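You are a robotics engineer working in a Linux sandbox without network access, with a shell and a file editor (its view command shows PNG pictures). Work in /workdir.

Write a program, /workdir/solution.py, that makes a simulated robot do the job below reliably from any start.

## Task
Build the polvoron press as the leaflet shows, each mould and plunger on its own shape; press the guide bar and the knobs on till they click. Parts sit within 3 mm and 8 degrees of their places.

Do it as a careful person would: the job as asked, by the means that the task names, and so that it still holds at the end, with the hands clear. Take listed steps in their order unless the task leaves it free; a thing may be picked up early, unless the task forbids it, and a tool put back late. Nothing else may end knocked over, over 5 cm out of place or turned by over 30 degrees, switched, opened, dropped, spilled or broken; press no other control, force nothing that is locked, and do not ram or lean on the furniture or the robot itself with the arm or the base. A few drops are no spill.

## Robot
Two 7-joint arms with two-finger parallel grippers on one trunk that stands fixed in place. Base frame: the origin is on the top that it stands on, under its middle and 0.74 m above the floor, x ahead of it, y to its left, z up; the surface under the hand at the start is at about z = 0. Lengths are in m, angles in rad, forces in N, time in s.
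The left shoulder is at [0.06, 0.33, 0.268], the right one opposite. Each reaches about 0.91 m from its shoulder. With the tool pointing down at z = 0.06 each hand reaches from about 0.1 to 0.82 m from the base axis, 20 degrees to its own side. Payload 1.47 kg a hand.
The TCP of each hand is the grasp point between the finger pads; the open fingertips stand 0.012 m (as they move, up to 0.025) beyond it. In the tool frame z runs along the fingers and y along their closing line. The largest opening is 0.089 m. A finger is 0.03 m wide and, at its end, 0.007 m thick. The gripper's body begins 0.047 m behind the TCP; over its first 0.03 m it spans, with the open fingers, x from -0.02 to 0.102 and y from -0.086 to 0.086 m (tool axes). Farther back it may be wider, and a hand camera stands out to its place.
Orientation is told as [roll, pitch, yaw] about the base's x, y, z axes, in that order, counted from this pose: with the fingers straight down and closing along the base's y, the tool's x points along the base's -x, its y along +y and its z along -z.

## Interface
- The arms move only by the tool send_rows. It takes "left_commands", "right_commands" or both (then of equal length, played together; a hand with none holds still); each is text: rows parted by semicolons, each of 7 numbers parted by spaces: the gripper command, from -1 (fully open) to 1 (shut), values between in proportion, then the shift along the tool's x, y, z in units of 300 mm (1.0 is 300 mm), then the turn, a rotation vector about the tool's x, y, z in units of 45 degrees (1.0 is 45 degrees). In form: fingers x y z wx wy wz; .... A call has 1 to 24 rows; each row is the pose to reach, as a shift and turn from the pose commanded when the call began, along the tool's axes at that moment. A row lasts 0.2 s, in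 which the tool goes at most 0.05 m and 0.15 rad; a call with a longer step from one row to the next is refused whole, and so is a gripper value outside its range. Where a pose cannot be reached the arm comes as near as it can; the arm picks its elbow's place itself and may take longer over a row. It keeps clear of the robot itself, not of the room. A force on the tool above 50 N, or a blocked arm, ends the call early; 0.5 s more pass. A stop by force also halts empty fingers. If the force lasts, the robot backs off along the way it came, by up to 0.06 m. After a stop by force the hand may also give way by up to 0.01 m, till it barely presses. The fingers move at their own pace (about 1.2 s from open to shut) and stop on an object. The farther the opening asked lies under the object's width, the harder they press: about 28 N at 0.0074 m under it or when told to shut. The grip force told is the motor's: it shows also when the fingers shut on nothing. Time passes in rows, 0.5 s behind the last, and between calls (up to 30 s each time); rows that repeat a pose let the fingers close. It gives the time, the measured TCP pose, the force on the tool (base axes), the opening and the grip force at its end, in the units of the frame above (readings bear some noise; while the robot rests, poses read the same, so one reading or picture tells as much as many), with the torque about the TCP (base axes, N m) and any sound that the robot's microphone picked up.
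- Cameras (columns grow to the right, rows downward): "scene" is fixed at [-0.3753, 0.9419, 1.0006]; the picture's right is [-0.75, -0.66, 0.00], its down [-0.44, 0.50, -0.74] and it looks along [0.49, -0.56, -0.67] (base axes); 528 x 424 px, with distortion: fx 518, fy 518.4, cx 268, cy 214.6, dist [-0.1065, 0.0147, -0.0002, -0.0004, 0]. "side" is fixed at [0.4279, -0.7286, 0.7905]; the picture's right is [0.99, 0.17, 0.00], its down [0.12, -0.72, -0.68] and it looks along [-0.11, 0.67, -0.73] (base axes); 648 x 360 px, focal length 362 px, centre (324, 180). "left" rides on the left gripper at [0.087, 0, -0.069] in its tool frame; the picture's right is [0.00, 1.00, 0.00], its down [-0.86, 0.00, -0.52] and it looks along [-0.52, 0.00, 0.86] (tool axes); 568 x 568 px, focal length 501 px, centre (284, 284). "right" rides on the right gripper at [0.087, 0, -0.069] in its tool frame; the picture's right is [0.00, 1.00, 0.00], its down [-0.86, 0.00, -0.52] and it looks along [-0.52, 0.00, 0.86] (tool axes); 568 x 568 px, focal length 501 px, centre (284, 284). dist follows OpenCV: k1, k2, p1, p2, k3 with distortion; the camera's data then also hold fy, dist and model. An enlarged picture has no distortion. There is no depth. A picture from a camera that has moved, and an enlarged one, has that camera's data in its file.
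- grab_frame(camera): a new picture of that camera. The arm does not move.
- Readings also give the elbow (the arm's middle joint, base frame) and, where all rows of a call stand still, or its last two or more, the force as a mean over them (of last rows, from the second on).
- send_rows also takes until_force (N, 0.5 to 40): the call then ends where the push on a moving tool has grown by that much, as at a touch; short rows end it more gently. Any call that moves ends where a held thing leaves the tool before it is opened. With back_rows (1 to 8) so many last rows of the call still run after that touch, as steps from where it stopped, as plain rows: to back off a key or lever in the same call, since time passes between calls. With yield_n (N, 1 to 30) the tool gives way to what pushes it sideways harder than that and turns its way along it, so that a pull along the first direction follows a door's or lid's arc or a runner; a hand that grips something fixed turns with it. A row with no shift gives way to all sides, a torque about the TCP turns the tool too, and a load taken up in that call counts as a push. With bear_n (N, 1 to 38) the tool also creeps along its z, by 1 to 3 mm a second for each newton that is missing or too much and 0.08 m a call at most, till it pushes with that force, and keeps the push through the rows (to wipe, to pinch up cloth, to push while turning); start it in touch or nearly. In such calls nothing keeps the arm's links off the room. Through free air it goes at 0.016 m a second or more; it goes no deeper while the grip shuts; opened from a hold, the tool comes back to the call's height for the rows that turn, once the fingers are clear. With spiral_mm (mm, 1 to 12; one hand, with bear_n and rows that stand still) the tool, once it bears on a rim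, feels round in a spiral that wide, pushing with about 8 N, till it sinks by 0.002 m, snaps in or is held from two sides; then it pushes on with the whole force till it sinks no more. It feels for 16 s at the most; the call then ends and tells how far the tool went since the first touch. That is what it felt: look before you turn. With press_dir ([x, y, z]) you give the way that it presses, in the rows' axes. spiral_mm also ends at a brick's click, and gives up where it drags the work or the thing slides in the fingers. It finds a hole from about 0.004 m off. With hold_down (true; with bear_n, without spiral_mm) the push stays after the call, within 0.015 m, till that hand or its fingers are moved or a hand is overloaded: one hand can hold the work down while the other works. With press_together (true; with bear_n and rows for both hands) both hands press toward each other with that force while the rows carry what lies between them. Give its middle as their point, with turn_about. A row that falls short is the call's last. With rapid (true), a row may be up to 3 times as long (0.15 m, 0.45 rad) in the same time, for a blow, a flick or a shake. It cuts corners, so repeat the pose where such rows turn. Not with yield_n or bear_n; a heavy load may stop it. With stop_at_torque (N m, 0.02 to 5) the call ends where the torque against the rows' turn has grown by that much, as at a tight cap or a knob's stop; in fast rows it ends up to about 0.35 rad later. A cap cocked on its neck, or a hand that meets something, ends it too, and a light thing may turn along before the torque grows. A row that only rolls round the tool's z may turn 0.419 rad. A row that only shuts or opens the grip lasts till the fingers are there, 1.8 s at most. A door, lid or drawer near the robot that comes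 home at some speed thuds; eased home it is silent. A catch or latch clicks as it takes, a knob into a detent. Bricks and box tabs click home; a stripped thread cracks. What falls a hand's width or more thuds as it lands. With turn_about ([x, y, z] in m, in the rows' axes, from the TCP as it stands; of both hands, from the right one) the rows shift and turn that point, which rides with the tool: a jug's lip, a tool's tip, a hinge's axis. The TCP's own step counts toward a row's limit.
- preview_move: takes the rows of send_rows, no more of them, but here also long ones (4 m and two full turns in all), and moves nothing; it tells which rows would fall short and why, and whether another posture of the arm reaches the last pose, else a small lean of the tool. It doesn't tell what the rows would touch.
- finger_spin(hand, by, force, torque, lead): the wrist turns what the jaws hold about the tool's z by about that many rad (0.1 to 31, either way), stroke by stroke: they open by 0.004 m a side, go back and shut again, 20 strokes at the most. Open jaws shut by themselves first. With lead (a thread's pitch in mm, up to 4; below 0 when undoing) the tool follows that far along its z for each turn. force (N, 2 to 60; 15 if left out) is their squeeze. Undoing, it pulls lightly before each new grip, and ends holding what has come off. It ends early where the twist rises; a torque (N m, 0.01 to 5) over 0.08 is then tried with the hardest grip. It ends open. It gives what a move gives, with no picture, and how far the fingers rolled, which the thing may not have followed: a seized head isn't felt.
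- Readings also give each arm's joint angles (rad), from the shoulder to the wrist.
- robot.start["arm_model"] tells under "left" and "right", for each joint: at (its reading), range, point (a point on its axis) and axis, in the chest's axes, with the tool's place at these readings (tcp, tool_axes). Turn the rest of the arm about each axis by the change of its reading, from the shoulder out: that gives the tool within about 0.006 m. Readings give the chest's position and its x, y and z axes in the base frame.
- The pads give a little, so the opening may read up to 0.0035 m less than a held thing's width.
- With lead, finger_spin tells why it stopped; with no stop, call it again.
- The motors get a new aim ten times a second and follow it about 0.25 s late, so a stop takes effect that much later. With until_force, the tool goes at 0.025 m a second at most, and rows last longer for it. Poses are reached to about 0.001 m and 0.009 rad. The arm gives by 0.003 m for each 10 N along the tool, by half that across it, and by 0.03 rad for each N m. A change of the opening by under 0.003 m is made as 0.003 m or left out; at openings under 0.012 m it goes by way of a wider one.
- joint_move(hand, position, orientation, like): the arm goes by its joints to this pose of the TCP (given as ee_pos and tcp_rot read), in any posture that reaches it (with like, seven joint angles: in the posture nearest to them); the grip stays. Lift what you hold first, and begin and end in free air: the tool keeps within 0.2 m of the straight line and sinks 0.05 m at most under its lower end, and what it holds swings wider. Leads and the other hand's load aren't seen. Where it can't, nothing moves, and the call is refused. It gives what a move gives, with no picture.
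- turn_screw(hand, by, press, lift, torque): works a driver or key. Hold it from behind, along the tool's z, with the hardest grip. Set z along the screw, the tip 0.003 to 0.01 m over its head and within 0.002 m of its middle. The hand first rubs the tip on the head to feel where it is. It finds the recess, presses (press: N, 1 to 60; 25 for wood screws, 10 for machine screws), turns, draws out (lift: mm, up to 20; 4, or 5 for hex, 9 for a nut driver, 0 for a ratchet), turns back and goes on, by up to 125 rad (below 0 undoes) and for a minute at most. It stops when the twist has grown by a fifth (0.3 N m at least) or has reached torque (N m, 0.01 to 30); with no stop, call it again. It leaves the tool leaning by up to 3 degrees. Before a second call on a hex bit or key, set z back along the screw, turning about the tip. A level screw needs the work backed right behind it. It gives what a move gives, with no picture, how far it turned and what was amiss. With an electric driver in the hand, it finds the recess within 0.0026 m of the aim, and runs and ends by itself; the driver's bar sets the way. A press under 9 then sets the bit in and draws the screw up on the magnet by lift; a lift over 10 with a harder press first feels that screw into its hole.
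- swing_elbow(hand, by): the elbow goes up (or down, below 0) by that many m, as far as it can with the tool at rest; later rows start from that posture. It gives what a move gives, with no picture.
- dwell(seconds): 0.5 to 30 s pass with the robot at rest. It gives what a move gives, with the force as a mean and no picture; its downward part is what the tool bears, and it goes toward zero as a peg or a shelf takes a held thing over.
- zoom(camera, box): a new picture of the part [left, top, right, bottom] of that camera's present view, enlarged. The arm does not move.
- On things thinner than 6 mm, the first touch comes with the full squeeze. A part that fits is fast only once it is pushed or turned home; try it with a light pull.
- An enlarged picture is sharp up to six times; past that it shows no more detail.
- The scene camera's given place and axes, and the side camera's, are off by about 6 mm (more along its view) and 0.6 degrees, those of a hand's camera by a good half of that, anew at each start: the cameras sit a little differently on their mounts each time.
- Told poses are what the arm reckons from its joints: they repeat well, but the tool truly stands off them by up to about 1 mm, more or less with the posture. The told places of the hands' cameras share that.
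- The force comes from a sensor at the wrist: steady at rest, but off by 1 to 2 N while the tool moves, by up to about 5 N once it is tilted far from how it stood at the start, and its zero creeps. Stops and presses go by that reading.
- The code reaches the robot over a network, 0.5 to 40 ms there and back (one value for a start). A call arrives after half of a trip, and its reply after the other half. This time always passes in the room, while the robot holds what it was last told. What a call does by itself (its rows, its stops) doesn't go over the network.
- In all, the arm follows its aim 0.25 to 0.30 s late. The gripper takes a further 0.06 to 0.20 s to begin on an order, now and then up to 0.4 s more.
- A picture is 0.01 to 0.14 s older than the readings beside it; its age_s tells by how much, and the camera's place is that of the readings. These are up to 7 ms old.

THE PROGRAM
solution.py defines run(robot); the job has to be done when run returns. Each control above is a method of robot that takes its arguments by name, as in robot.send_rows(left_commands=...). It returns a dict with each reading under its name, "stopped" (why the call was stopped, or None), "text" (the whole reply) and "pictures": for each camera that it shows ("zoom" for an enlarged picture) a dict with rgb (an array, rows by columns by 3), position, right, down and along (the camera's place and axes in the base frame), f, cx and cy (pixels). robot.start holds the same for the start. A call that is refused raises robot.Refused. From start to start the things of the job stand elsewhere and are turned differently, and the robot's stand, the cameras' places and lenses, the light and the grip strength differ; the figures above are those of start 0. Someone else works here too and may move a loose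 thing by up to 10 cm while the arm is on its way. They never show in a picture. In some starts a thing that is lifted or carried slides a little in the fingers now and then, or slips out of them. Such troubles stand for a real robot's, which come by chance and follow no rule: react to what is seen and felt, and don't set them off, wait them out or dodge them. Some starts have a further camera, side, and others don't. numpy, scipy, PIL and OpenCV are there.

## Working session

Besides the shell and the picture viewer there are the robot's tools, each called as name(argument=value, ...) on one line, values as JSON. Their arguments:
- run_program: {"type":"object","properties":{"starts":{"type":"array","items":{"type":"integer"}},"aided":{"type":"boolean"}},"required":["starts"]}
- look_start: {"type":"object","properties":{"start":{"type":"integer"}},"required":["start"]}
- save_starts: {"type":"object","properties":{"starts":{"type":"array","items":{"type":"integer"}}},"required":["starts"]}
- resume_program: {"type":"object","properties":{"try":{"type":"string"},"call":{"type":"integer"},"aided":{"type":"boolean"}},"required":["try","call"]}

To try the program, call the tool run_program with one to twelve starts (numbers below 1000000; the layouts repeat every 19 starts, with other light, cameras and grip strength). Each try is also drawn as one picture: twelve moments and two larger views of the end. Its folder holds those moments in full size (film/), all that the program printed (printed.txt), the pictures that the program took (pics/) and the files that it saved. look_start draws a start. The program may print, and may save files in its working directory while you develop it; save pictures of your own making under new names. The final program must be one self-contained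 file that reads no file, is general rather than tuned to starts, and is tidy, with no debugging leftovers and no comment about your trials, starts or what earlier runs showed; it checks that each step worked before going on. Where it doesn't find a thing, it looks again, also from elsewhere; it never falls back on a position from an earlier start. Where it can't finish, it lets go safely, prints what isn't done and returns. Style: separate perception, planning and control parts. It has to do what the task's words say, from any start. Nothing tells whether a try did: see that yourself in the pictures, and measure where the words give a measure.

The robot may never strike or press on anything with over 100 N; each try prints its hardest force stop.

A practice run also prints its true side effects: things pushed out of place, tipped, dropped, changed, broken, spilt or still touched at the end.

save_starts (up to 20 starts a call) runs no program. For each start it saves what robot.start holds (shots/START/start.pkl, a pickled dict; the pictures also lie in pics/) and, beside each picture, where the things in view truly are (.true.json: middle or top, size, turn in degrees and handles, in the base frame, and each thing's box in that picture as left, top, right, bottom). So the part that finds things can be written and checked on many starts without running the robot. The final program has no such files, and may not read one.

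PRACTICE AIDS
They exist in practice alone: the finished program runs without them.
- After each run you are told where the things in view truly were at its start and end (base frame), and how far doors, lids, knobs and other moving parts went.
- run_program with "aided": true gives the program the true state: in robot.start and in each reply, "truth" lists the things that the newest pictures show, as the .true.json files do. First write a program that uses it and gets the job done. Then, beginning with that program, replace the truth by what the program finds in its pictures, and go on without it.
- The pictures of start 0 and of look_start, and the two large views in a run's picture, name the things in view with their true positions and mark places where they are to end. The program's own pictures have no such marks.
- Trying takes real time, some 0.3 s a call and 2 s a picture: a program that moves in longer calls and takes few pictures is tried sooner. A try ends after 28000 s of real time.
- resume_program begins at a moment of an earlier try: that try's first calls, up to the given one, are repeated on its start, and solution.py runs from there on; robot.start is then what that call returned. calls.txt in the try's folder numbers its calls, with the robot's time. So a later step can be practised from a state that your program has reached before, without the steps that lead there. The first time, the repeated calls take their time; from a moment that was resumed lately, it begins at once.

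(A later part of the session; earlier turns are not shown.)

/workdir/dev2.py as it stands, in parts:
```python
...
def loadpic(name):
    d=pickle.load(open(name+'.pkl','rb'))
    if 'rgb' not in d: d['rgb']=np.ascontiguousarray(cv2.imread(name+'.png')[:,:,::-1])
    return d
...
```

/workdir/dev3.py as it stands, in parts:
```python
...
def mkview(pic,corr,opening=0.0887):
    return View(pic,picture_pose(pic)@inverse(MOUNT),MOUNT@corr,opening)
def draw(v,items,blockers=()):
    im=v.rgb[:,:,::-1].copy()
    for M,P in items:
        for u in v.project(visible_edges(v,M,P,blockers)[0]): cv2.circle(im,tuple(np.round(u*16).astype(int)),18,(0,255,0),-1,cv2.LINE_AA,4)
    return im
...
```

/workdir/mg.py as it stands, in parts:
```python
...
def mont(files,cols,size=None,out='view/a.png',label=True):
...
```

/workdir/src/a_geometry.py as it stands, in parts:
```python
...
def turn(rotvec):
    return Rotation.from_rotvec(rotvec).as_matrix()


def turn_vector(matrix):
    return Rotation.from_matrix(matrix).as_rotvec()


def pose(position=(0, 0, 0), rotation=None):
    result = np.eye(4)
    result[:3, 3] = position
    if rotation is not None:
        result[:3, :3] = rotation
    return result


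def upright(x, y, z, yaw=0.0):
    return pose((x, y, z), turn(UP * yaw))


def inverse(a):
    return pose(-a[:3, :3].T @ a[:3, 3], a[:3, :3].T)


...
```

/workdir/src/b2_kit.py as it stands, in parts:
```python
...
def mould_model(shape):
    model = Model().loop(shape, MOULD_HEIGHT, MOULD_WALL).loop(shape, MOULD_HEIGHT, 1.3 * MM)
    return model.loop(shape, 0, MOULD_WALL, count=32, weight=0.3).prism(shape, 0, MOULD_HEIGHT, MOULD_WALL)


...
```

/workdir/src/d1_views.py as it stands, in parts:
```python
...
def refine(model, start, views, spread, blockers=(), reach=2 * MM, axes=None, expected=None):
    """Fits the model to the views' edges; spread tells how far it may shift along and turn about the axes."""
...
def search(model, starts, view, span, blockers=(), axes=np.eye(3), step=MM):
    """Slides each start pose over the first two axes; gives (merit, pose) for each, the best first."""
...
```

```bash
cd /workdir; cat src/c_kinematics.py src/d1_views.py
```

```text
class Kinematics:
    """The postures of one arm that reach a tool pose, listed by the angle of the last joint."""

    def __init__(self, model, chest_position):
        self.rest = np.array(model["at"])
        self.limits = np.array(model["range"])
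        self.axes = unit(model["axis"])
        self.points = np.array(model["point"]) + chest_position
        self.tool = pose(np.array(model["tcp"]) + chest_position, np.array(model["tool_axes"]).T)
        self.shoulder = self.points[1]

    def _turns(self, joint, angles):
        return turn(np.multiply.outer(angles, self.axes[joint]))

    @staticmethod
    def _angle(axis, start, end):
        """The turn about axis that takes start toward end."""
        along = (start * axis).sum(-1) * (end * axis).sum(-1)
        return np.arctan2((np.cross(start, end) * axis).sum(-1), (start * end).sum(-1) - along)

    @staticmethod
    def _cone_meeting(a, cos_a, b, cos_b, side):
        """The unit vector with the given cosines to a and b, on one side of their plane."""
        ab = (a * b).sum(-1)
        rest = np.maximum(1 - ab ** 2, 1e-9)
        ka, kb = (cos_a - ab * cos_b) / rest, (cos_b - ab * cos_a) / rest
        out = (1 - ka * cos_a - kb * cos_b) / rest
        out = np.sqrt(np.where(out < -0.01, np.nan, np.maximum(out, 0)))
        return ka[..., None] * a + kb[..., None] * b + (side * out)[..., None] * np.cross(a, b)

    def solve(self, tool, last_angles):
        """All postures within the joints' ranges, one in each row."""
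        last, bend_side, shoulder_side = (g.ravel() for g in np.meshgrid(last_angles, [1, -1], [1, -1]))
        a, point, apply = self.axes, self.points, lambda m, v: np.einsum("...ij,...j->...i", m, v)
        moved = tool @ inverse(self.tool)
        undo = self._turns(6, self.rest[6] - last)
        wrist = carry(moved, point[6] + undo @ (point[5] - point[6])) - self.shoulder
        hand = moved[:3, :3] @ undo

        upper, fore = self.shoulder - point[3], point[5] - point[3]
        cosine = (upper @ upper + fore @ fore - (wrist ** 2).sum(-1)) / (
            2 * np.linalg.norm(upper) * np.linalg.norm(fore))
        now = self._angle(a[3], fore, upper)
        elbow = now - np.sign(now) * np.arccos(np.clip(cosine, -1, 1))
        bend = self._turns(3, elbow)
        reach, forearm = unit(bend @ fore - upper), bend @ a[4]
        with np.errstate(invalid="ignore"):
            goal = self._cone_meeting(unit(wrist), (reach * forearm).sum(-1), hand @ a[5], 0 * last, bend_side)
            valid = (np.abs(cosine) < 1) & np.isfinite(goal[:, 0])
            goal = np.where(valid[:, None], goal, forearm)

        def triad(u, v):
            n = unit(np.cross(u, v))
            return np.stack([u, n, np.cross(u, n)], -1)

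        ball = triad(unit(wrist), goal) @ triad(reach, forearm).swapaxes(1, 2)
        pointing = ball @ a[2]
        middle = self._cone_meeting(a[0] + 0 * pointing, pointing @ a[0], a[1], a[2] @ a[1] + 0 * last, shoulder_side)
        middle = np.nan_to_num(middle)
        first, second = self._angle(a[0], middle, pointing), self._angle(a[1], a[2], middle)
        left = (self._turns(0, first) @ self._turns(1, second)).swapaxes(1, 2) @ ball
        third = self._angle(a[2], a[3], left @ a[3])
        left = (ball @ bend).swapaxes(1, 2) @ hand
        fifth = self._angle(a[4], a[5], left @ a[5])
        sixth = self._angle(a[5], a[4], apply(self._turns(4, -fifth) @ left, a[4]))
        q = self.rest + np.stack([first, second, third, elbow, fifth, sixth, last - self.rest[6]], -1)
        centre = self.limits.mean(1)
        q = centre + wrap(q - centre)
        return q[valid & (q > self.limits[:, 0]).all(1) & (q < self.limits[:, 1]).all(1)]

    def forward(self, postures):
        """For each posture: the points of its seven joints, and the tool's pose."""
        postures = np.atleast_2d(postures)
        rotation = np.tile(np.eye(3), (len(postures), 1, 1))
        shift = np.zeros((len(postures), 3))
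        joints = []
        for j, point in enumerate(self.points):
            joints.append(rotation @ point + shift)
            rotation = rotation @ self._turns(j, postures[:, j] - self.rest[j])
            shift = joints[-1] - rotation @ point
        tools = np.tile(np.eye(4), (len(postures), 1, 1))
        tools[:, :3, :3] = rotation @ self.tool[:3, :3]
        tools[:, :3, 3] = rotation @ self.tool[:3, 3] + shift
        return np.stack(joints, 1), tools
def picture_pose(picture):
    axes = np.c_[picture["right"], picture["down"], picture["along"]]
    return pose(picture["position"], Rotation.from_matrix(axes).as_matrix())


class View:
    """A picture from a hand's camera, with the poses of the tool and of the camera."""

    def __init__(self, picture, tool, mount, opening):
        self.rgb = np.ascontiguousarray(picture["rgb"])
        self.tool, self.camera, self.opening = tool, tool @ mount, opening
        self.focal = float(picture["f"])
        self.centre = np.array([picture["cx"], picture["cy"]], float) - 0.5
        self.size = np.array(self.rgb.shape[1::-1])
        self._tones, self._fields = {}, {}

    def project(self, points):
        local = carry(inverse(self.camera), points)
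        return local[..., :2] / np.maximum(local[..., 2:], 1e-3) * self.focal + self.centre

    def pixel_size(self, point):
        return carry(inverse(self.camera), point)[..., 2] / self.focal

    def on_plane(self, pixels, z):
        rays = np.c_[(np.atleast_2d(pixels) - self.centre) / self.focal, np.ones(len(np.atleast_2d(pixels)))]
        rays = rays @ self.camera[:3, :3].T
        return self.camera[:3, 3] + rays * (z - self.camera[2, 3]) / np.minimum(rays[:, 2:], -0.05)

    def shows(self, points, blockers=()):
        """Which points lie in the picture, clear of the fingers and of the (model, pose) blockers."""
        pixels = self.project(points)
        clear = ((pixels > 4) & (pixels < self.size - 5)).all(1)
        for model, place in [(finger_model(self.opening), self.tool), *blockers]:
            if clear.any():
                local = inverse(place)
                clear[clear] = ~model.hides(carry(local, points[clear]), carry(local, self.camera[:3, 3]), 1.2 * MM)
        return clear

    def colours(self, points):
        pixels = np.clip(np.round(self.project(points)), 0, self.size - 1).astype(int)
        return np.exp(self.tone(1)[pixels[:, 1], pixels[:, 0]]) - 20

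    def tone(self, level):
        """The logarithm of the colours, blurred more with each level."""
        if level not in self._tones:
            self._tones[level] = cv2.GaussianBlur(np.log(self.rgb + np.float32(20)), (0, 0), 0.7 * 2 ** level)
        return self._tones[level]

    def direction_field(self, level, blur):
        key = level, round(blur, 1)
        if key not in self._fields:
            self._fields[key] = cv2.GaussianBlur(edge_directions(self.tone(level), 2 ** level), (0, 0), blur)
        return self._fields[key]

    def nearest_edges(self, pixels, normals, reach):
        """For each pixel: how far along its normal the likeliest edge lies, and how clear it is (0 to 1)."""
        step = max(0.5, reach / 12)
        image = self.tone(int(np.clip(np.round(np.log2(step) + 0.5), 0, 3)))
        half = int(np.ceil(reach / step)) + 2
        offsets = np.arange(-half, half + 1) * step
        along = np.c_[-normals[:, 1], normals[:, 0]] * max(1, step)
        profile = 0
        for aside in (-2, 0, 2):
            at = (pixels[:, None] + offsets[:, None] * normals[:, None] + aside * along[:, None]).astype(np.float32)
            profile = profile + cv2.remap(image, at, None, cv2.INTER_LINEAR, borderMode=cv2.BORDER_REPLICATE) / 3
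        slope = np.linalg.norm(profile[:, 2:] - profile[:, :-2], axis=2) * max(1, 1 / step)
        before, here, after, offsets = slope[:, :-2], slope[:, 1:-1], slope[:, 2:], offsets[2:-2]
        merit = np.minimum(here, 0.25) * (here >= before) * (here > after) * np.exp(-1.4 * (offsets / reach) ** 2)
        best = np.arange(len(pixels)), merit.argmax(1)
        before, here, after = before[best], here[best], after[best]
        fine = np.clip(0.5 * (before - after) / (before - 2 * here + after - 1e-9), -1, 1)
        return offsets[best[1]] + step * fine, np.clip((here - 0.03) / 0.08, 0, 1) * (merit[best] > 0)


def edge_directions(tone, scale=1.0):
    """Edges as doubled-angle vectors whose length saturates at 1, whatever their contrast."""
    dx, dy = (cv2.Sobel(tone, cv2.CV_32F, a, 1 - a, scale=scale / 8) for a in (1, 0))
    xx, yy, xy = (dx * dx).sum(2), (dy * dy).sum(2), (dx * dy).sum(2)
    floor = max(0.05 ** 2, 12 * float(np.median((xx + yy)[::4, ::4])))
    return np.dstack([xx - yy, 2 * xy]) / (xx + yy + floor)[..., None]


def doubled(normals):
    return np.stack([normals[..., 0] ** 2 - normals[..., 1] ** 2, 2 * normals[..., 0] * normals[..., 1]], -1)


def visible_edges(view, model, place, blockers):
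    """The model's edge points that the view shows: base-frame points, pixel normals and weights."""
    eye = carry(inverse(place), view.camera[:3, 3])
    points, tangents, weights = model.edges(eye)
    keep = ~model.hides(points, eye)
    points, tangents, weights = carry(place, points[keep]), tangents[keep] @ place[:3, :3].T, weights[keep]
    keep = view.shows(points, blockers)
    points, tangents, weights = points[keep], tangents[keep], weights[keep]
    along = view.project(points + 0.1 * MM * tangents) - view.project(points)
    return points, unit(np.c_[along[:, 1], -along[:, 0]]), weights


@dataclass
class EdgeMatch:
    """How far a model's edge points lie off the picture's edges, and how a twist would change that."""
    points: np.ndarray
    gradients: np.ndarray
    misses: np.ndarray
    clarity: np.ndarray
    weights: np.ndarray
    noise: float

    @classmethod
    def make(cls, view, model, place, blockers, reach):
        points, normals, weights = visible_edges(view, model, place, blockers)
        if len(points) < 6:
            return None
        pixels, sizes = view.project(points), view.pixel_size(points)
        offsets, clarity = view.nearest_edges(pixels, normals, max(2.0, reach / np.median(sizes)))
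        gradients = np.c_[normals, -(normals * (pixels - view.centre)).sum(1) / view.focal] @ view.camera[:3, :3].T
        return cls(points, gradients, -offsets * sizes, clarity, weights, max(0.1 * MM, 0.35 * np.median(sizes)))

    def slopes(self, pivot):
        """The change of the misses with a shift along, and a turn about, the axes of the pose pivot."""
        moments = np.cross(self.points - pivot[:3, 3], self.gradients)
        return np.c_[self.gradients @ pivot[:3, :3], moments @ pivot[:3, :3]]

    def trust(self, misses, reach):
        """Robust weights; neighbouring points err together, so a view counts as a few dozen readings."""
        share = min(1.0, 40 / self.weights.sum())
        width = max(0.25 * reach, 2 * self.noise)
        return share * self.weights * self.clarity / self.noise ** 2 / (1 + (misses / width) ** 2) ** 2

    def agreeing(self):
        return self.weights * self.clarity * (np.abs(self.misses) < 3 * self.noise)


def twist(values):
    return pose(values[:3], turn(values[3:]))


def solve_twists(matches, slopes, values, spread, reach):
    """The robust least-squares step of the values, which are expected to lie within spread of zero."""
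    step = np.zeros(len(values))
    for _ in range(6):
        normal, pull = np.diag(1 / spread ** 2), values / spread ** 2
        for match, slope in zip(matches, slopes):
            trust = match.trust(match.misses + slope @ step, reach)
            normal, pull = normal + slope.T @ (trust[:, None] * slope), pull + slope.T @ (trust * match.misses)
        step = -np.linalg.solve(normal, pull)
    return step


@dataclass
class Fit:
    """A pose, the share of the visible edges that agree with it, and how many were visible."""
    pose: np.ndarray
    score: float
    support: float

    def good(self, least=0.55):
        return self.score >= least and self.support >= 15


def refine(model, start, views, spread, blockers=(), reach=2 * MM, axes=None, expected=None):
    """Fits the model to the views' edges; spread tells how far it may shift along and turn about the axes."""
    expected = start if expected is None else expected
    pivot = pose(carry(expected, model.points.mean(0)), axes)
    offset = inverse(pivot) @ start @ inverse(expected) @ pivot
    values, place = np.r_[offset[:3, 3], turn_vector(offset[:3, :3])], start
    for share in (1.0, 0.7, 0.45, 0.3, 0.2, None):
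        now = max(reach * share, 0.5 * MM) if share else 0.5 * MM
        matches = [m for m in (EdgeMatch.make(view, model, place, blockers, now) for view in views) if m]
        if not matches:
            return Fit(place, 0.0, 0.0)
        if share:
            moved = shifted(pivot, pivot[:3, :3] @ values[:3])
            values = values + solve_twists(matches, [m.slopes(moved) for m in matches], values, np.array(spread), now)
            place = pivot @ twist(values) @ inverse(pivot) @ expected
    support = sum(m.weights.sum() for m in matches)
    return Fit(place, sum(m.agreeing().sum() for m in matches) / support, support)


def search(model, starts, view, span, blockers=(), axes=np.eye(3), step=MM):
    """Slides each start pose over the first two axes; gives (merit, pose) for each, the best first."""
    size = float(view.pixel_size(carry(starts[0], model.points.mean(0))))
    field = view.direction_field(int(np.clip(np.round(np.log2(0.3 * MM / size)), 0, 3)), max(0.6, 0.55 * step / size))
    line = np.arange(-span, span + step / 2, step)
    shifts = np.stack(np.meshgrid(line, line), -1).reshape(-1, 2) @ axes[:, :2].T
    results = []
    for start in starts:
        points, normals, weights = visible_edges(view, model, start, blockers)
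        if len(points) >= 6:
            pixels = view.project(points + shifts[:, None]).astype(np.float32)
            found = cv2.remap(field, pixels, None, cv2.INTER_LINEAR)
            merit = np.einsum("gpc,pc->g", found, doubled(normals) * weights[:, None]) / (weights.sum() + 5)
            results.append((merit.max(), shifted(start, shifts[merit.argmax()])))
    return sorted(results, key=lambda result: -result[0])
```

```bash
cd /workdir; cat dev2.py dev3.py mg.py; cat solution.py
```

```text
import pickle,time,sys
exec(open('/workdir/src/a_geometry.py').read());exec(open('/workdir/src/c_kinematics.py').read())
np.set_printoptions(precision=3,suppress=True,linewidth=170)
LOOK=np.arcsin(0.517)
MOUNT=pose([0.087,0,-0.0694],np.array([[0,1,0],[-np.cos(LOOK),0,-np.sin(LOOK)],[-np.sin(LOOK),0,np.cos(LOOK)]]).T)
def campose(pic):
    return pose(pic['position'],Rotation.from_matrix(np.c_[pic['right'],pic['down'],pic['along']]).as_matrix())
def view_pose(target,dist,yaw,pitch):
    T=tool_pose([0,0,0],yaw,pitch);C=T@MOUNT
    return shifted(T,np.array(target)-dist*C[:3,2]-C[:3,3])
def proj(pic,P):
    d=np.atleast_2d(P)-pic['position']; z=d@pic['along']
    return np.c_[pic['f']*(d@pic['right'])/z+pic['cx'],pic['f']*(d@pic['down'])/z+pic['cy']]
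def savepic(name,pic,extra=None):
    cv2.imwrite(name+'.png',np.ascontiguousarray(pic['rgb'][:,:,::-1]))
    d={k:np.array(v) for k,v in pic.items() if k!='rgb'}; d['extra']=extra
    pickle.dump(d,open(name+'.pkl','wb'))
def loadpic(name):
    d=pickle.load(open(name+'.pkl','rb'))
    if 'rgb' not in d: d['rgb']=np.ascontiguousarray(cv2.imread(name+'.png')[:,:,::-1])
    return d
class DArm:
    def __init__(s,robot,side):
        s.r=robot;s.side=side;st=robot.start;s.g=-1.;s.last=st;s.T=s.meas()
        s.K=Kinematics(st['arm_model'][side],np.array(st['chest position']))
    def meas(s): return pose(s.last[s.side+'_ee_pos'],Rotation.from_euler('xyz',s.last[s.side+'_tcp_rot']).as_matrix()@FINGERS_DOWN)
    def rows(s,poses):
        out=[]
        for P in poses:
            D=inverse(s.T)@P
            out.append(' '.join('%.5f'%v for v in [s.g,*(D[:3,3]/0.3),*(turn_vector(D[:3,:3])/(np.pi/4))]))
        return ';'.join(out)
    def go(s,G,step=0.045,rstep=0.14,hold=0,**kw):
        d,a=difference(s.T,G);n=max(1,int(np.ceil(max(d/step,a/rstep))))
        poses=[between(s.T,G,i/n) for i in range(1,n+1)]+[G]*hold
        for k in range(0,len(poses),24):
            ch=poses[k:k+24]
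            s.last=s.r.send_rows(**{s.side+'_commands':s.rows(ch)},**kw)
            s.T=ch[-1]
            if s.last['stopped'] or difference(s.T,s.meas())[0]>0.004:
                s.T=s.meas();break
        return s.last
    def posture(s,G):
        Q=s.K.solve(G,np.linspace(-2.95,2.95,60))
        if not len(Q): return None
        return Q[np.argmin(Q[:,2]**2+Q[:,4]**2+0.05*Q[:,0]**2+3*(np.abs(Q[:,6])>2.8))]
    def jm(s,G):
        q=s.posture(G)
        if q is None or abs(q[4])>1.5: print('no posture',G[:3,3],q);return False
        try: s.last=s.r.joint_move(hand=s.side,position=G[:3,3].tolist(),orientation=Rotation.from_matrix(G[:3,:3]@FINGERS_DOWN).as_euler('xyz').tolist(),like=q.tolist())
        except s.r.Refused as e: print('refused',e);return False
        s.T=G;return True
    def travel(s,G,safe=0.2):
        if s.T[2,3]<safe-0.005: s.go(at_height(s.T,safe))
        if not s.jm(at_height(G,max(safe,G[2,3]))): return False
        if G[2,3]<safe: s.go(G)
        return True
    def grip(s,w):
        s.g=float(np.clip(1-2*w/0.0887,-1,1)); return s.go(s.T)
    def shot(s,name,zooms=(),verbose=True):
        s.last=rd=s.r.dwell(seconds=0.5)
        pic=s.r.grab_frame(camera=s.side)['pictures'][s.side]
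        ex={k:rd[s.side+'_'+k] for k in('ee_pos','tcp_rot','joint angles','width')}; ex['side']=s.side;ex['aim']=s.T
        savepic(name,pic,ex)
        E=campose(pic)@inverse(MOUNT)
        if verbose: print(name,'err mm',(E[:3,3]-s.T[:3,3])*1000,1000*turn_vector(E[:3,:3]@s.T[:3,:3].T),np.round(ex['joint angles'],1))
        for i,(P,h) in enumerate(zooms):
            u=proj(pic,P)[0]; u=np.clip(u,h,568-h)
            savepic(f'{name}_z{i}',s.r.zoom(camera=s.side,box=[int(u[0])-h,int(u[1])-h,int(u[0])+h,int(u[1])+h])['pictures']['zoom'],ex)
        return pic
exec(open('/workdir/dev2.py').read())
for _f in ('b1_shapes','b2_kit','d1_views'): exec(open(f'/workdir/src/{_f}.py').read())
def mkview(pic,corr,opening=0.0887):
    return View(pic,picture_pose(pic)@inverse(MOUNT),MOUNT@corr,opening)
def draw(v,items,blockers=()):
    im=v.rgb[:,:,::-1].copy()
    for M,P in items:
        for u in v.project(visible_edges(v,M,P,blockers)[0]): cv2.circle(im,tuple(np.round(u*16).astype(int)),18,(0,255,0),-1,cv2.LINE_AA,4)
    return im
def desc(P): return f'{np.round(P[:3,3]*1000,2)} yaw {np.degrees(yaw_of(P)):.2f} tilt {np.degrees(tilt_of(P)):.2f}'
import sys,cv2,numpy as np
def mont(files,cols,size=None,out='view/a.png',label=True):
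    ims=[]
    for f in files:
        im=cv2.imread(f) if isinstance(f,str) else f
        if size: im=cv2.resize(im,(size,int(size*im.shape[0]/im.shape[1])),interpolation=cv2.INTER_AREA)
        im=np.ascontiguousarray(im)
        if label and isinstance(f,str): cv2.putText(im,f.split('/')[-1][:-4],(4,16),0,0.5,(0,255,255),1)
        ims.append(im)
    H=max(i.shape[0] for i in ims);W=max(i.shape[1] for i in ims)
    ims=[cv2.copyMakeBorder(i,0,H-i.shape[0],0,W-i.shape[1],cv2.BORDER_CONSTANT) for i in ims]
    while len(ims)%cols: ims.append(np.zeros_like(ims[0]))
    cv2.imwrite(out,np.vstack([np.hstack(ims[i:i+cols]) for i in range(0,len(ims),cols)]))
if __name__=='__main__': mont(sys.argv[3:],int(sys.argv[1]),int(sys.argv[2]))
exec(open('/workdir/dev3.py').read())
cal=np.load('/workdir/cal1.npy');CORR={'right':pose(cal[:3]*MM,turn(cal[3:6]*5*MM)),'left':pose(cal[6:9]*MM,turn(cal[9:12]*5*MM))}
def run(robot):
    T={t['name']:t for t in robot.start['truth']}
    L=DArm(robot,'left');R=DArm(robot,'right')
    known=set(robot.start)|{'truth'}
    def rep(a,tag):
        r=a.last;s=a.side
        print(tag,r['time_s'],np.array(r[s+'_ee_pos'])*1000,'F',r[s+'_force'],'w',r[s+'_width'],r[s+'_grasp_force'],r['stopped'],{k:v for k,v in r.items() if k not in known and 'allow' not in k})
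    def look(a,name,P=None,half=0.03):
        a.last=robot.dwell(seconds=0.5)
        if P is None: pic=robot.grab_frame(camera=a.side)['pictures'][a.side]
        else:
            C=a.T@MOUNT@CORR[a.side];p=carry(inverse(C),P);u=p[:2]/p[2]*501.4+284;h=int(min(283,max(48,half/p[2]*501.4)));u=np.clip(u,h,568-h).astype(int)
            pic=robot.zoom(camera=a.side,box=[int(u[0]-h),int(u[1]-h),int(u[0]+h),int(u[1]+h)])['pictures']['zoom']
        v=mkview(pic,CORR[a.side],a.last[a.side+'_width']);savepic(name,pic,dict(side=a.side,width=a.last[a.side+'_width']));a.T=v.tool
        return v
    # the left hand as seen by the right camera
    L.travel(tool_pose([0.36,0.1,0.22],-np.pi))
    for j,(yaw,w) in enumerate([(-np.pi,0.0887),(-np.pi,0.04),(-np.pi,0.0),(-1.5*np.pi,0.04)]):
        L.grip(w);L.go(tool_pose([0.36,0.1,0.22],yaw))
        if j==0: R.travel(view_pose([0.36,0.1,0.25],0.33,-1.5*np.pi,-0.95))
        look(R,f'hand{j}');look(R,f'handz{j}',[0.36,0.1,0.25],0.1);look(L,f'self{j}');pickle.dump(L.T,open(f'handT{j}.pkl','wb'))
    R.travel(tool_pose([0.3,-0.36,0.3],-3.14))
    L.grip(0.06)
    B=upright(0.3365,0.0127,0,np.radians(14.03));BM=bed_model()
    st=STATIONS[2];M=mould_model(st.shape);t=T['oval mould'];P=upright(*t['centre'][:2],0.004,np.radians(t['yaw']))
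    yaw=yaw_of(P)-1.5*np.pi
    L.travel(tool_pose(P[:3,3]+[0,0,0.11],yaw))
    v=look(L,'m_hover',P[:3,3]+[0,0,0.012],0.04)
    f=refine(M,search(M,[P],v,0.006)[0][1],[v],[5*MM,5*MM,2*MM,1e-3,1e-3,0.1]);print(desc(f.pose),f.score,f.support);P=f.pose
    L.go(tool_pose(P[:3,3]+[0,0,0.009+fingertip_reach(0.032)],yaw_of(P)+0.5*np.pi));rep(L,'down')
    L.grip(0.0);rep(L,'grip')
    v=look(L,'m_grip');H=inverse(v.tool)@P
    L.go(shifted(L.T,[0,0,0.12]));rep(L,'lift')
    Tg=B@upright(st.x,0,PLATE_Z)
    G=min([Tg@upright(0,0,0,a)@inverse(H) for a in(0,np.pi)],key=lambda G:difference(G,L.T)[1])
    L.go(at_height(G,0.17));L.go(shifted(G,[0,0,0.03]))
    v=look(L,'m_place');vz=look(L,'m_placez',Tg[:3,3]+[0,0,0.03],0.05)
    f=refine(M,vz.tool@H,[vz],[4*MM,2*MM,2*MM,0.01,0.05,0.05],axes=vz.tool[:3,:3]);print('held',f.score,f.support,desc(inverse(vz.tool@H)@f.pose));H=inverse(vz.tool)@f.pose
    fb=refine(BM,B,[v,vz],[3*MM,3*MM,0.3*MM,1e-3,1e-3,0.02],[(M,f.pose)]);print('bed',desc(fb.pose),fb.score,fb.support);B=fb.pose
    cv2.imwrite('m_fit.png',draw(vz,[(M,f.pose),(BM,B)]))
    Tg=B@upright(st.x,0,PLATE_Z)
    G=min([Tg@upright(0,0,0,a)@inverse(H) for a in(0,np.pi)],key=lambda G:difference(G,L.T)[1])
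    L.go(shifted(G,[0,0,0.008]));v=look(L,'m_near',Tg[:3,3]+[0,0,0.02],0.04);print('near err',desc(inverse(Tg)@v.tool@H))
    L.go(shifted(G,[0,0,-0.003]),step=0.002,until_force=6);rep(L,'seat');print('G',G[:3,3]*1000)
    L.last=robot.dwell(seconds=0.5);rep(L,'dwell')
    L.grip(0.042);rep(L,'open')
    L.go(shifted(L.T,[0,0,0.06]));v=look(L,'m_done',Tg[:3,3]+[0,0,0.02],0.04)
    f=refine(M,Tg,[v],[2*MM,2*MM,2*MM,0.02,0.02,0.05]);print('placed',f.score,desc(inverse(Tg)@f.pose))
    L.go(at_height(L.T,0.2))
```

```bash
cd /workdir; ls runs/006_start0; python3 mg.py 2 568 runs/006_start0/m_fit.png runs/006_start0/m_placez.png runs/006_start0/m_grip.png runs/006_start0/m_near.png; cat runs/006_start0/printed.txt
```

```text
calls.txt
film
film.png
hand0.pkl
hand0.png
hand1.pkl
hand1.png
hand2.pkl
hand2.png
hand3.pkl
hand3.png
handT0.pkl
handT1.pkl
handT2.pkl
handT3.pkl
handz0.pkl
handz0.png
handz1.pkl
handz1.png
handz2.pkl
handz2.png
handz3.pkl
handz3.png
m_done.pkl
m_done.png
m_fit.png
m_grip.pkl
m_grip.png
m_hover.pkl
m_hover.png
m_near.pkl
m_near.png
m_place.pkl
m_place.png
m_placez.pkl
m_placez.png
pics
printed.txt
self0.pkl
self0.png
self1.pkl
self1.png
self2.pkl
self2.png
self3.pkl
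self3.png
solution.py
refused it found no way there; nothing moved
[446.29 314.33   4.01] yaw 64.46 tilt 0.00 0.9970149253731344 100.49999999999999
down 43.0 [447.7 314.9  37.6] F [-0.1, 0.2, 0.1] w 0.06 0.1 None {}
grip 44.3 [447.4 314.9  37.4] F [-0.3, 0.5, 0.2] w 0.032 27.8 None {'left_mean force': [-0.35, 0.34, 0.18], 'right_mean force': [0.07, 0.43, -0.27]}
lift 46.6 [446.1 314.5 156.9] F [0.0, 0.3, -0.4] w 0.032 20.8 None {}
held 0.24039524012048596 86.20000000000002 [ 0.12 -1.55 -0.36] yaw 2.25 tilt 1.03
bed [336.35  12.83  -0.07] yaw 14.07 tilt 0.01 0.9483773695907071 264.2
near err [-0.8  -1.35  7.37] yaw 0.19 tilt 0.47
seat 55.2 [337.2  12.3  60.2] F [-2.6, -1.0, 0.9] w 0.032 27.8 stopped in row 4 (left hand): the force on the tool changed by as much as was asked; the commanded pose now lies on the row's line, as far along as the tool got {'stopped in row 4 (left hand)': "the force on the tool changed by as much as was asked; the commanded pose now lies on the row's line, as far along as the tool got"}
G [336.555  14.338  53.807]
dwell 56.2 [337.1  12.4  60.3] F [-2.5, -3.7, 0.3] w 0.032 28.4 None {'left_mean force': [-2.5, -3.17, 0.33], 'right_mean force': [0.04, 0.43, -0.27]}
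open 57.8 [337.2  12.5  60.2] F [-0.1, 0.2, 0.1] w 0.0425 0.1 None {'left_mean force': [-0.29, 0.09, 0.15], 'right_mean force': [0.05, 0.42, -0.27]}
placed 0.9970238095238095 [ 0.49  0.36 -0.4 ] yaw -2.04 tilt 0.19
```

View /workdir/view/a.png

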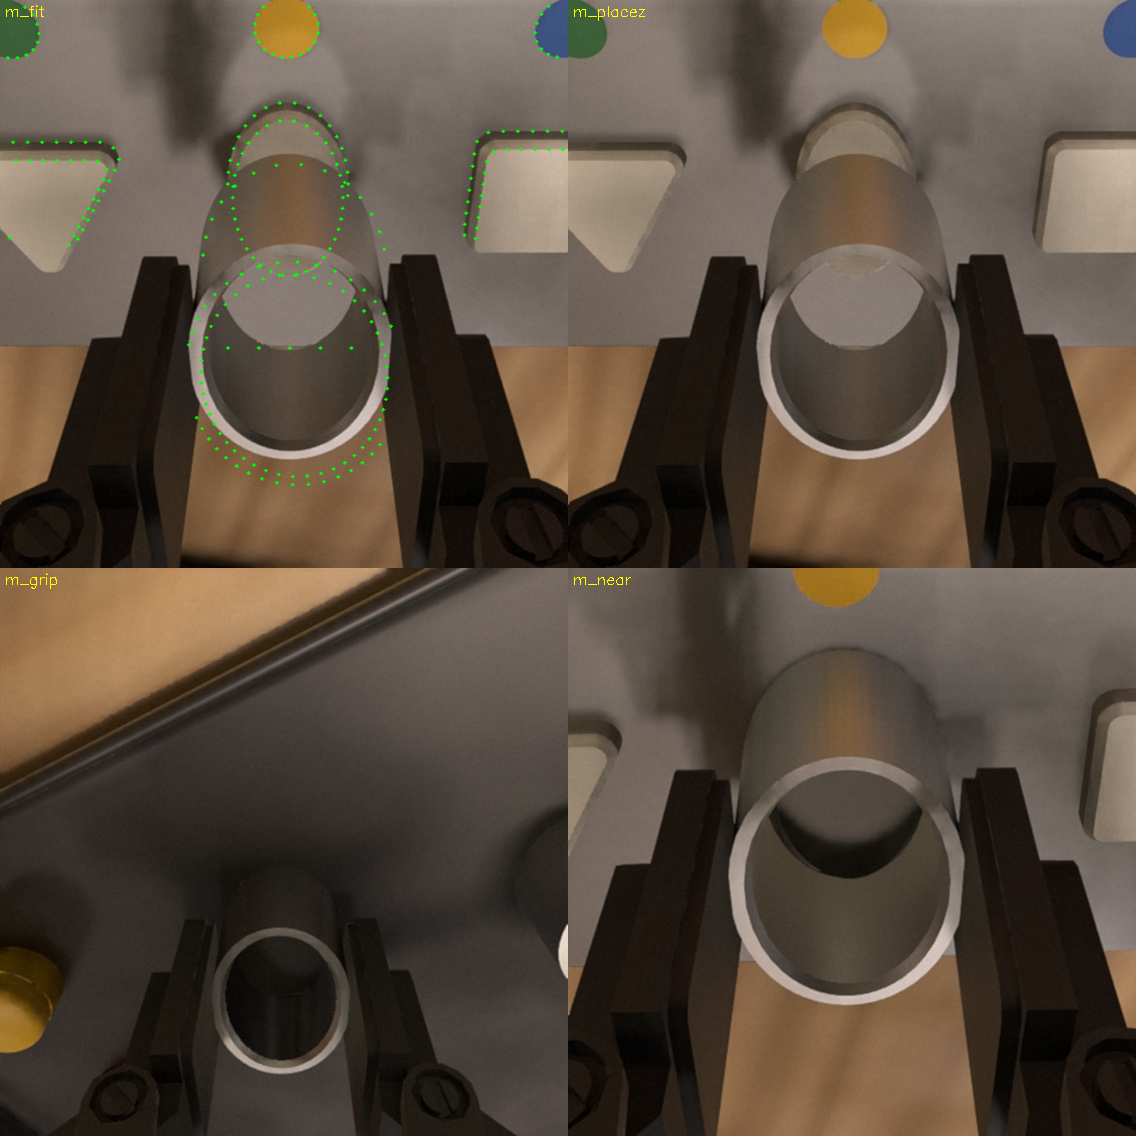

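View /workdir/start0/pics/000_scene.png

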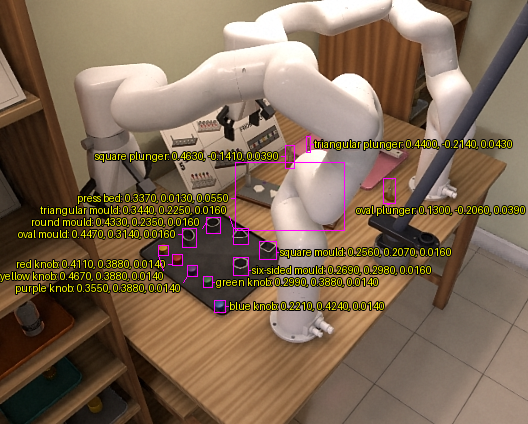

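```bash
cd /workdir; cat > t3.py <<'E'
exec(open('/workdir/dev3.py').read())
cal=np.load('/workdir/cal1.npy');CORR={'right':pose(cal[:3]*MM,turn(cal[3:6]*5*MM)),'left':pose(cal[6:9]*MM,turn(cal[9:12]*5*MM))}
D='runs/006_start0/'
M=mould_model(STATIONS[2].shape)
P=upright(0.44629,0.31433,0.00401,np.radians(64.46))
def V(n):
    p=loadpic(D+n);return mkview(p,CORR['left'],p['extra']['width'])
v=V('m_grip');H=inverse(v.tool)@P
print(H.round(4))
ims=[]
for n in ['m_grip','m_place','m_placez','m_near']:
    v=V(n)
    s=search(M,[v.tool@H],v,0.008,axes=v.tool[:3,:3])[0]
    f=refine(M,s[1],[v],[4*MM,4*MM,2*MM,0.02,0.05,0.05],axes=v.tool[:3,:3])
    h=inverse(v.tool)@f.pose
    print(n,s[0],f.score,f.support,h[:3,3]*1000,turn_vector(H[:3,:3].T@h[:3,:3]))
    ims.append(draw(v,[(M,f.pose)]))
import mg;mg.mont(ims,2)
E
python3 t3.py
```

```text
[[ 0.002 -1.    -0.002  0.001]
 [-1.    -0.002 -0.002  0.001]
 [ 0.002  0.002 -1.     0.034]
 [ 0.     0.     0.     1.   ]]
m_grip 0.5266173241256739 0.960431037817387 86.50000000000001 [ 0.319 -0.12  33.51 ] [-0.001  0.002  0.004]
m_place 0.3302442116582647 0.5623477256808962 87.5 [ 8.216  1.096 33.245] [-0.026  0.012  0.028]
m_placez 0.3405660101593201 0.5966582879104785 87.5 [ 8.52   0.976 33.076] [-0.031  0.008  0.032]
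m_near 0.291505196632155 0.5912758094710963 87.5 [ 8.325  1.042 33.32 ] [-0.036  0.008  0.022]
```

View /workdir/view/a.png

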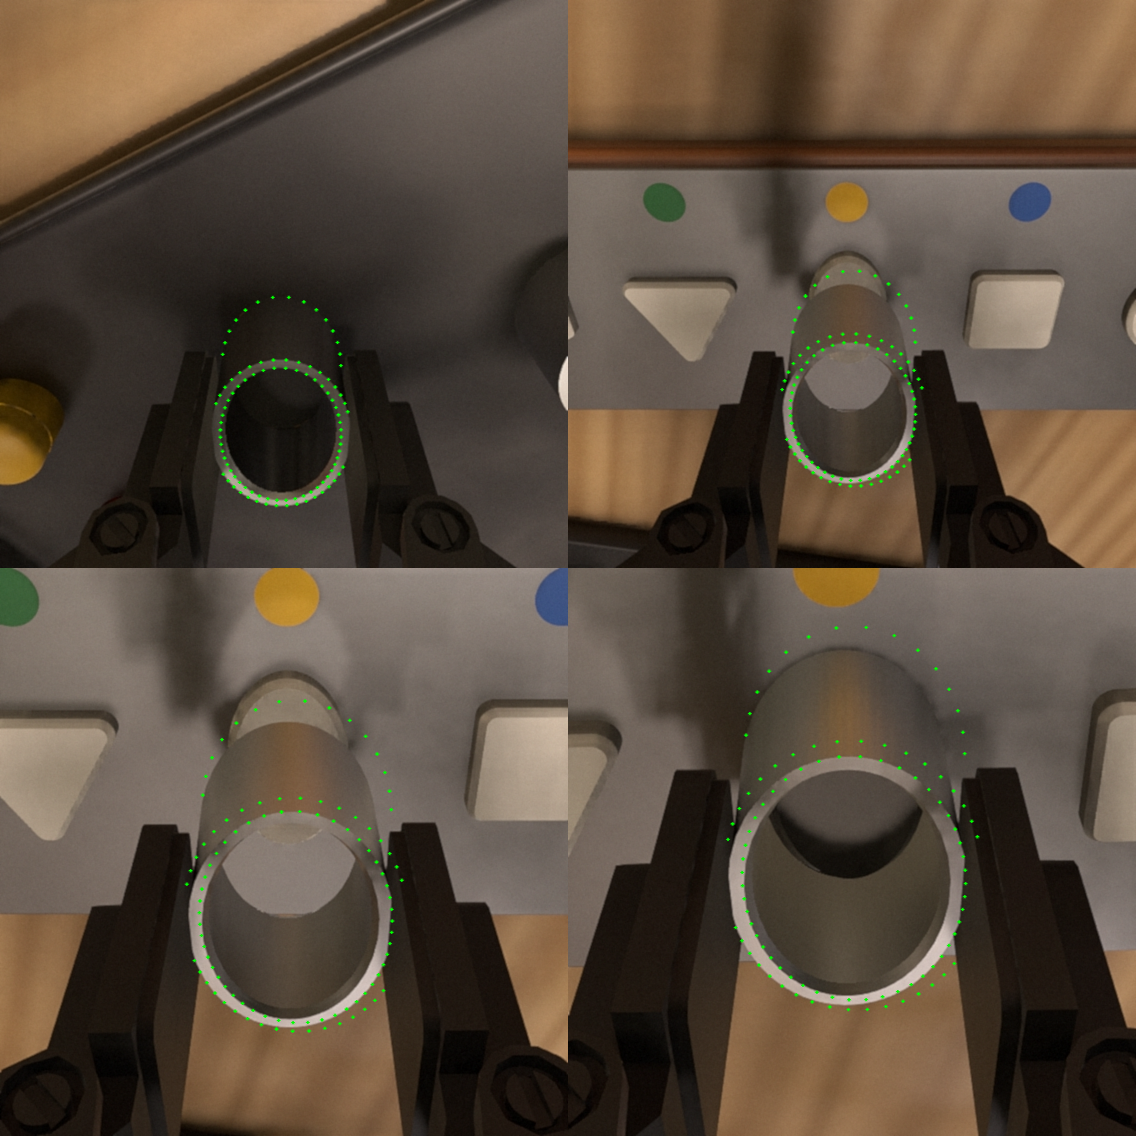

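```bash
cd /workdir; cat > t3.py <<'E'
exec(open('/workdir/dev3.py').read())
cal=np.load('/workdir/cal1.npy');CORR={'right':pose(cal[:3]*MM,turn(cal[3:6]*5*MM)),'left':pose(cal[6:9]*MM,turn(cal[9:12]*5*MM))}
D='runs/006_start0/'
M=mould_model(STATIONS[2].shape)
P=upright(0.44629,0.31433,0.00401,np.radians(64.46))
def V(n):
    p=loadpic(D+n);return mkview(p,CORR['left'],p['extra']['width'])
v=V('m_grip');H=inverse(v.tool)@P
ims=[]
for n in ['m_grip','m_place','m_placez','m_near']:
    v=V(n);t=time.time()
    starts=[v.tool@pose(rotation=turn([0,a,0]))@H for a in np.arange(-0.3,0.31,0.1)]
    S=search(M,starts,v,0.010,axes=v.tool[:3,:3][:,[0,2,1]])
    fs=[refine(M,s[1],[v],[4*MM,2*MM,4*MM,0.02,0.1,0.05],axes=v.tool[:3,:3]) for s in S[:3]]
    for s,f in zip(S,fs):
        h=inverse(v.tool)@f.pose
        print(n,round(s[0],3),round(f.score,3),f.support,h[:3,3]*1000,turn_vector(h[:3,:3]@H[:3,:3].T),time.time()-t)
    f=max(fs,key=lambda f:f.score)
    ims.append(draw(v,[(M,f.pose)]))
import mg;mg.mont(ims,2)
E
python3 t3.py
```

```text
m_grip 0.46 0.629 85.80000000000001 [-9.065  0.699 40.629] [ 0.012 -0.067 -0.003] 0.06774640083312988
m_grip 0.444 0.757 85.19999999999999 [-3.633  0.863 37.69 ] [-0.013 -0.012 -0.055] 0.06818699836730957
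m_grip 0.437 0.63 86.20000000000002 [ 8.681  0.742 28.508] [-0.001  0.083  0.059] 0.06836342811584473
m_place 0.402 0.693 84.49999999999999 [ 8.871  0.883 32.949] [0.012 0.08  0.006] 0.06186485290527344
m_place 0.37 0.689 87.5 [ 7.3    0.485 34.728] [0.019 0.062 0.046] 0.06217026710510254
m_place 0.348 0.68 86.50000000000001 [ 1.441 -0.133 39.485] [ 0.012 -0.019  0.031] 0.06232929229736328
m_placez 0.421 0.66 88.5 [ 8.155  0.96  33.729] [0.003 0.076 0.033] 0.06704545021057129
m_placez 0.401 0.949 84.80000000000001 [ 0.232 -0.615 40.269] [ 0.025  0.02  -0.003] 0.0673990249633789
m_placez 0.37 0.685 86.50000000000001 [ 1.66  -0.123 39.307] [ 0.007 -0.018  0.022] 0.06758427619934082
m_near 0.403 0.629 87.5 [ 7.243  0.775 34.642] [0.004 0.076 0.033] 0.07070207595825195
m_near 0.379 0.97 85.80000000000001 [ 0.686 -0.397 40.035] [0.015 0.031 0.003] 0.07102203369140625
m_near 0.32 0.67 86.50000000000001 [ 1.862 -0.117 39.261] [ 0.009 -0.009  0.026] 0.07129740715026855
```

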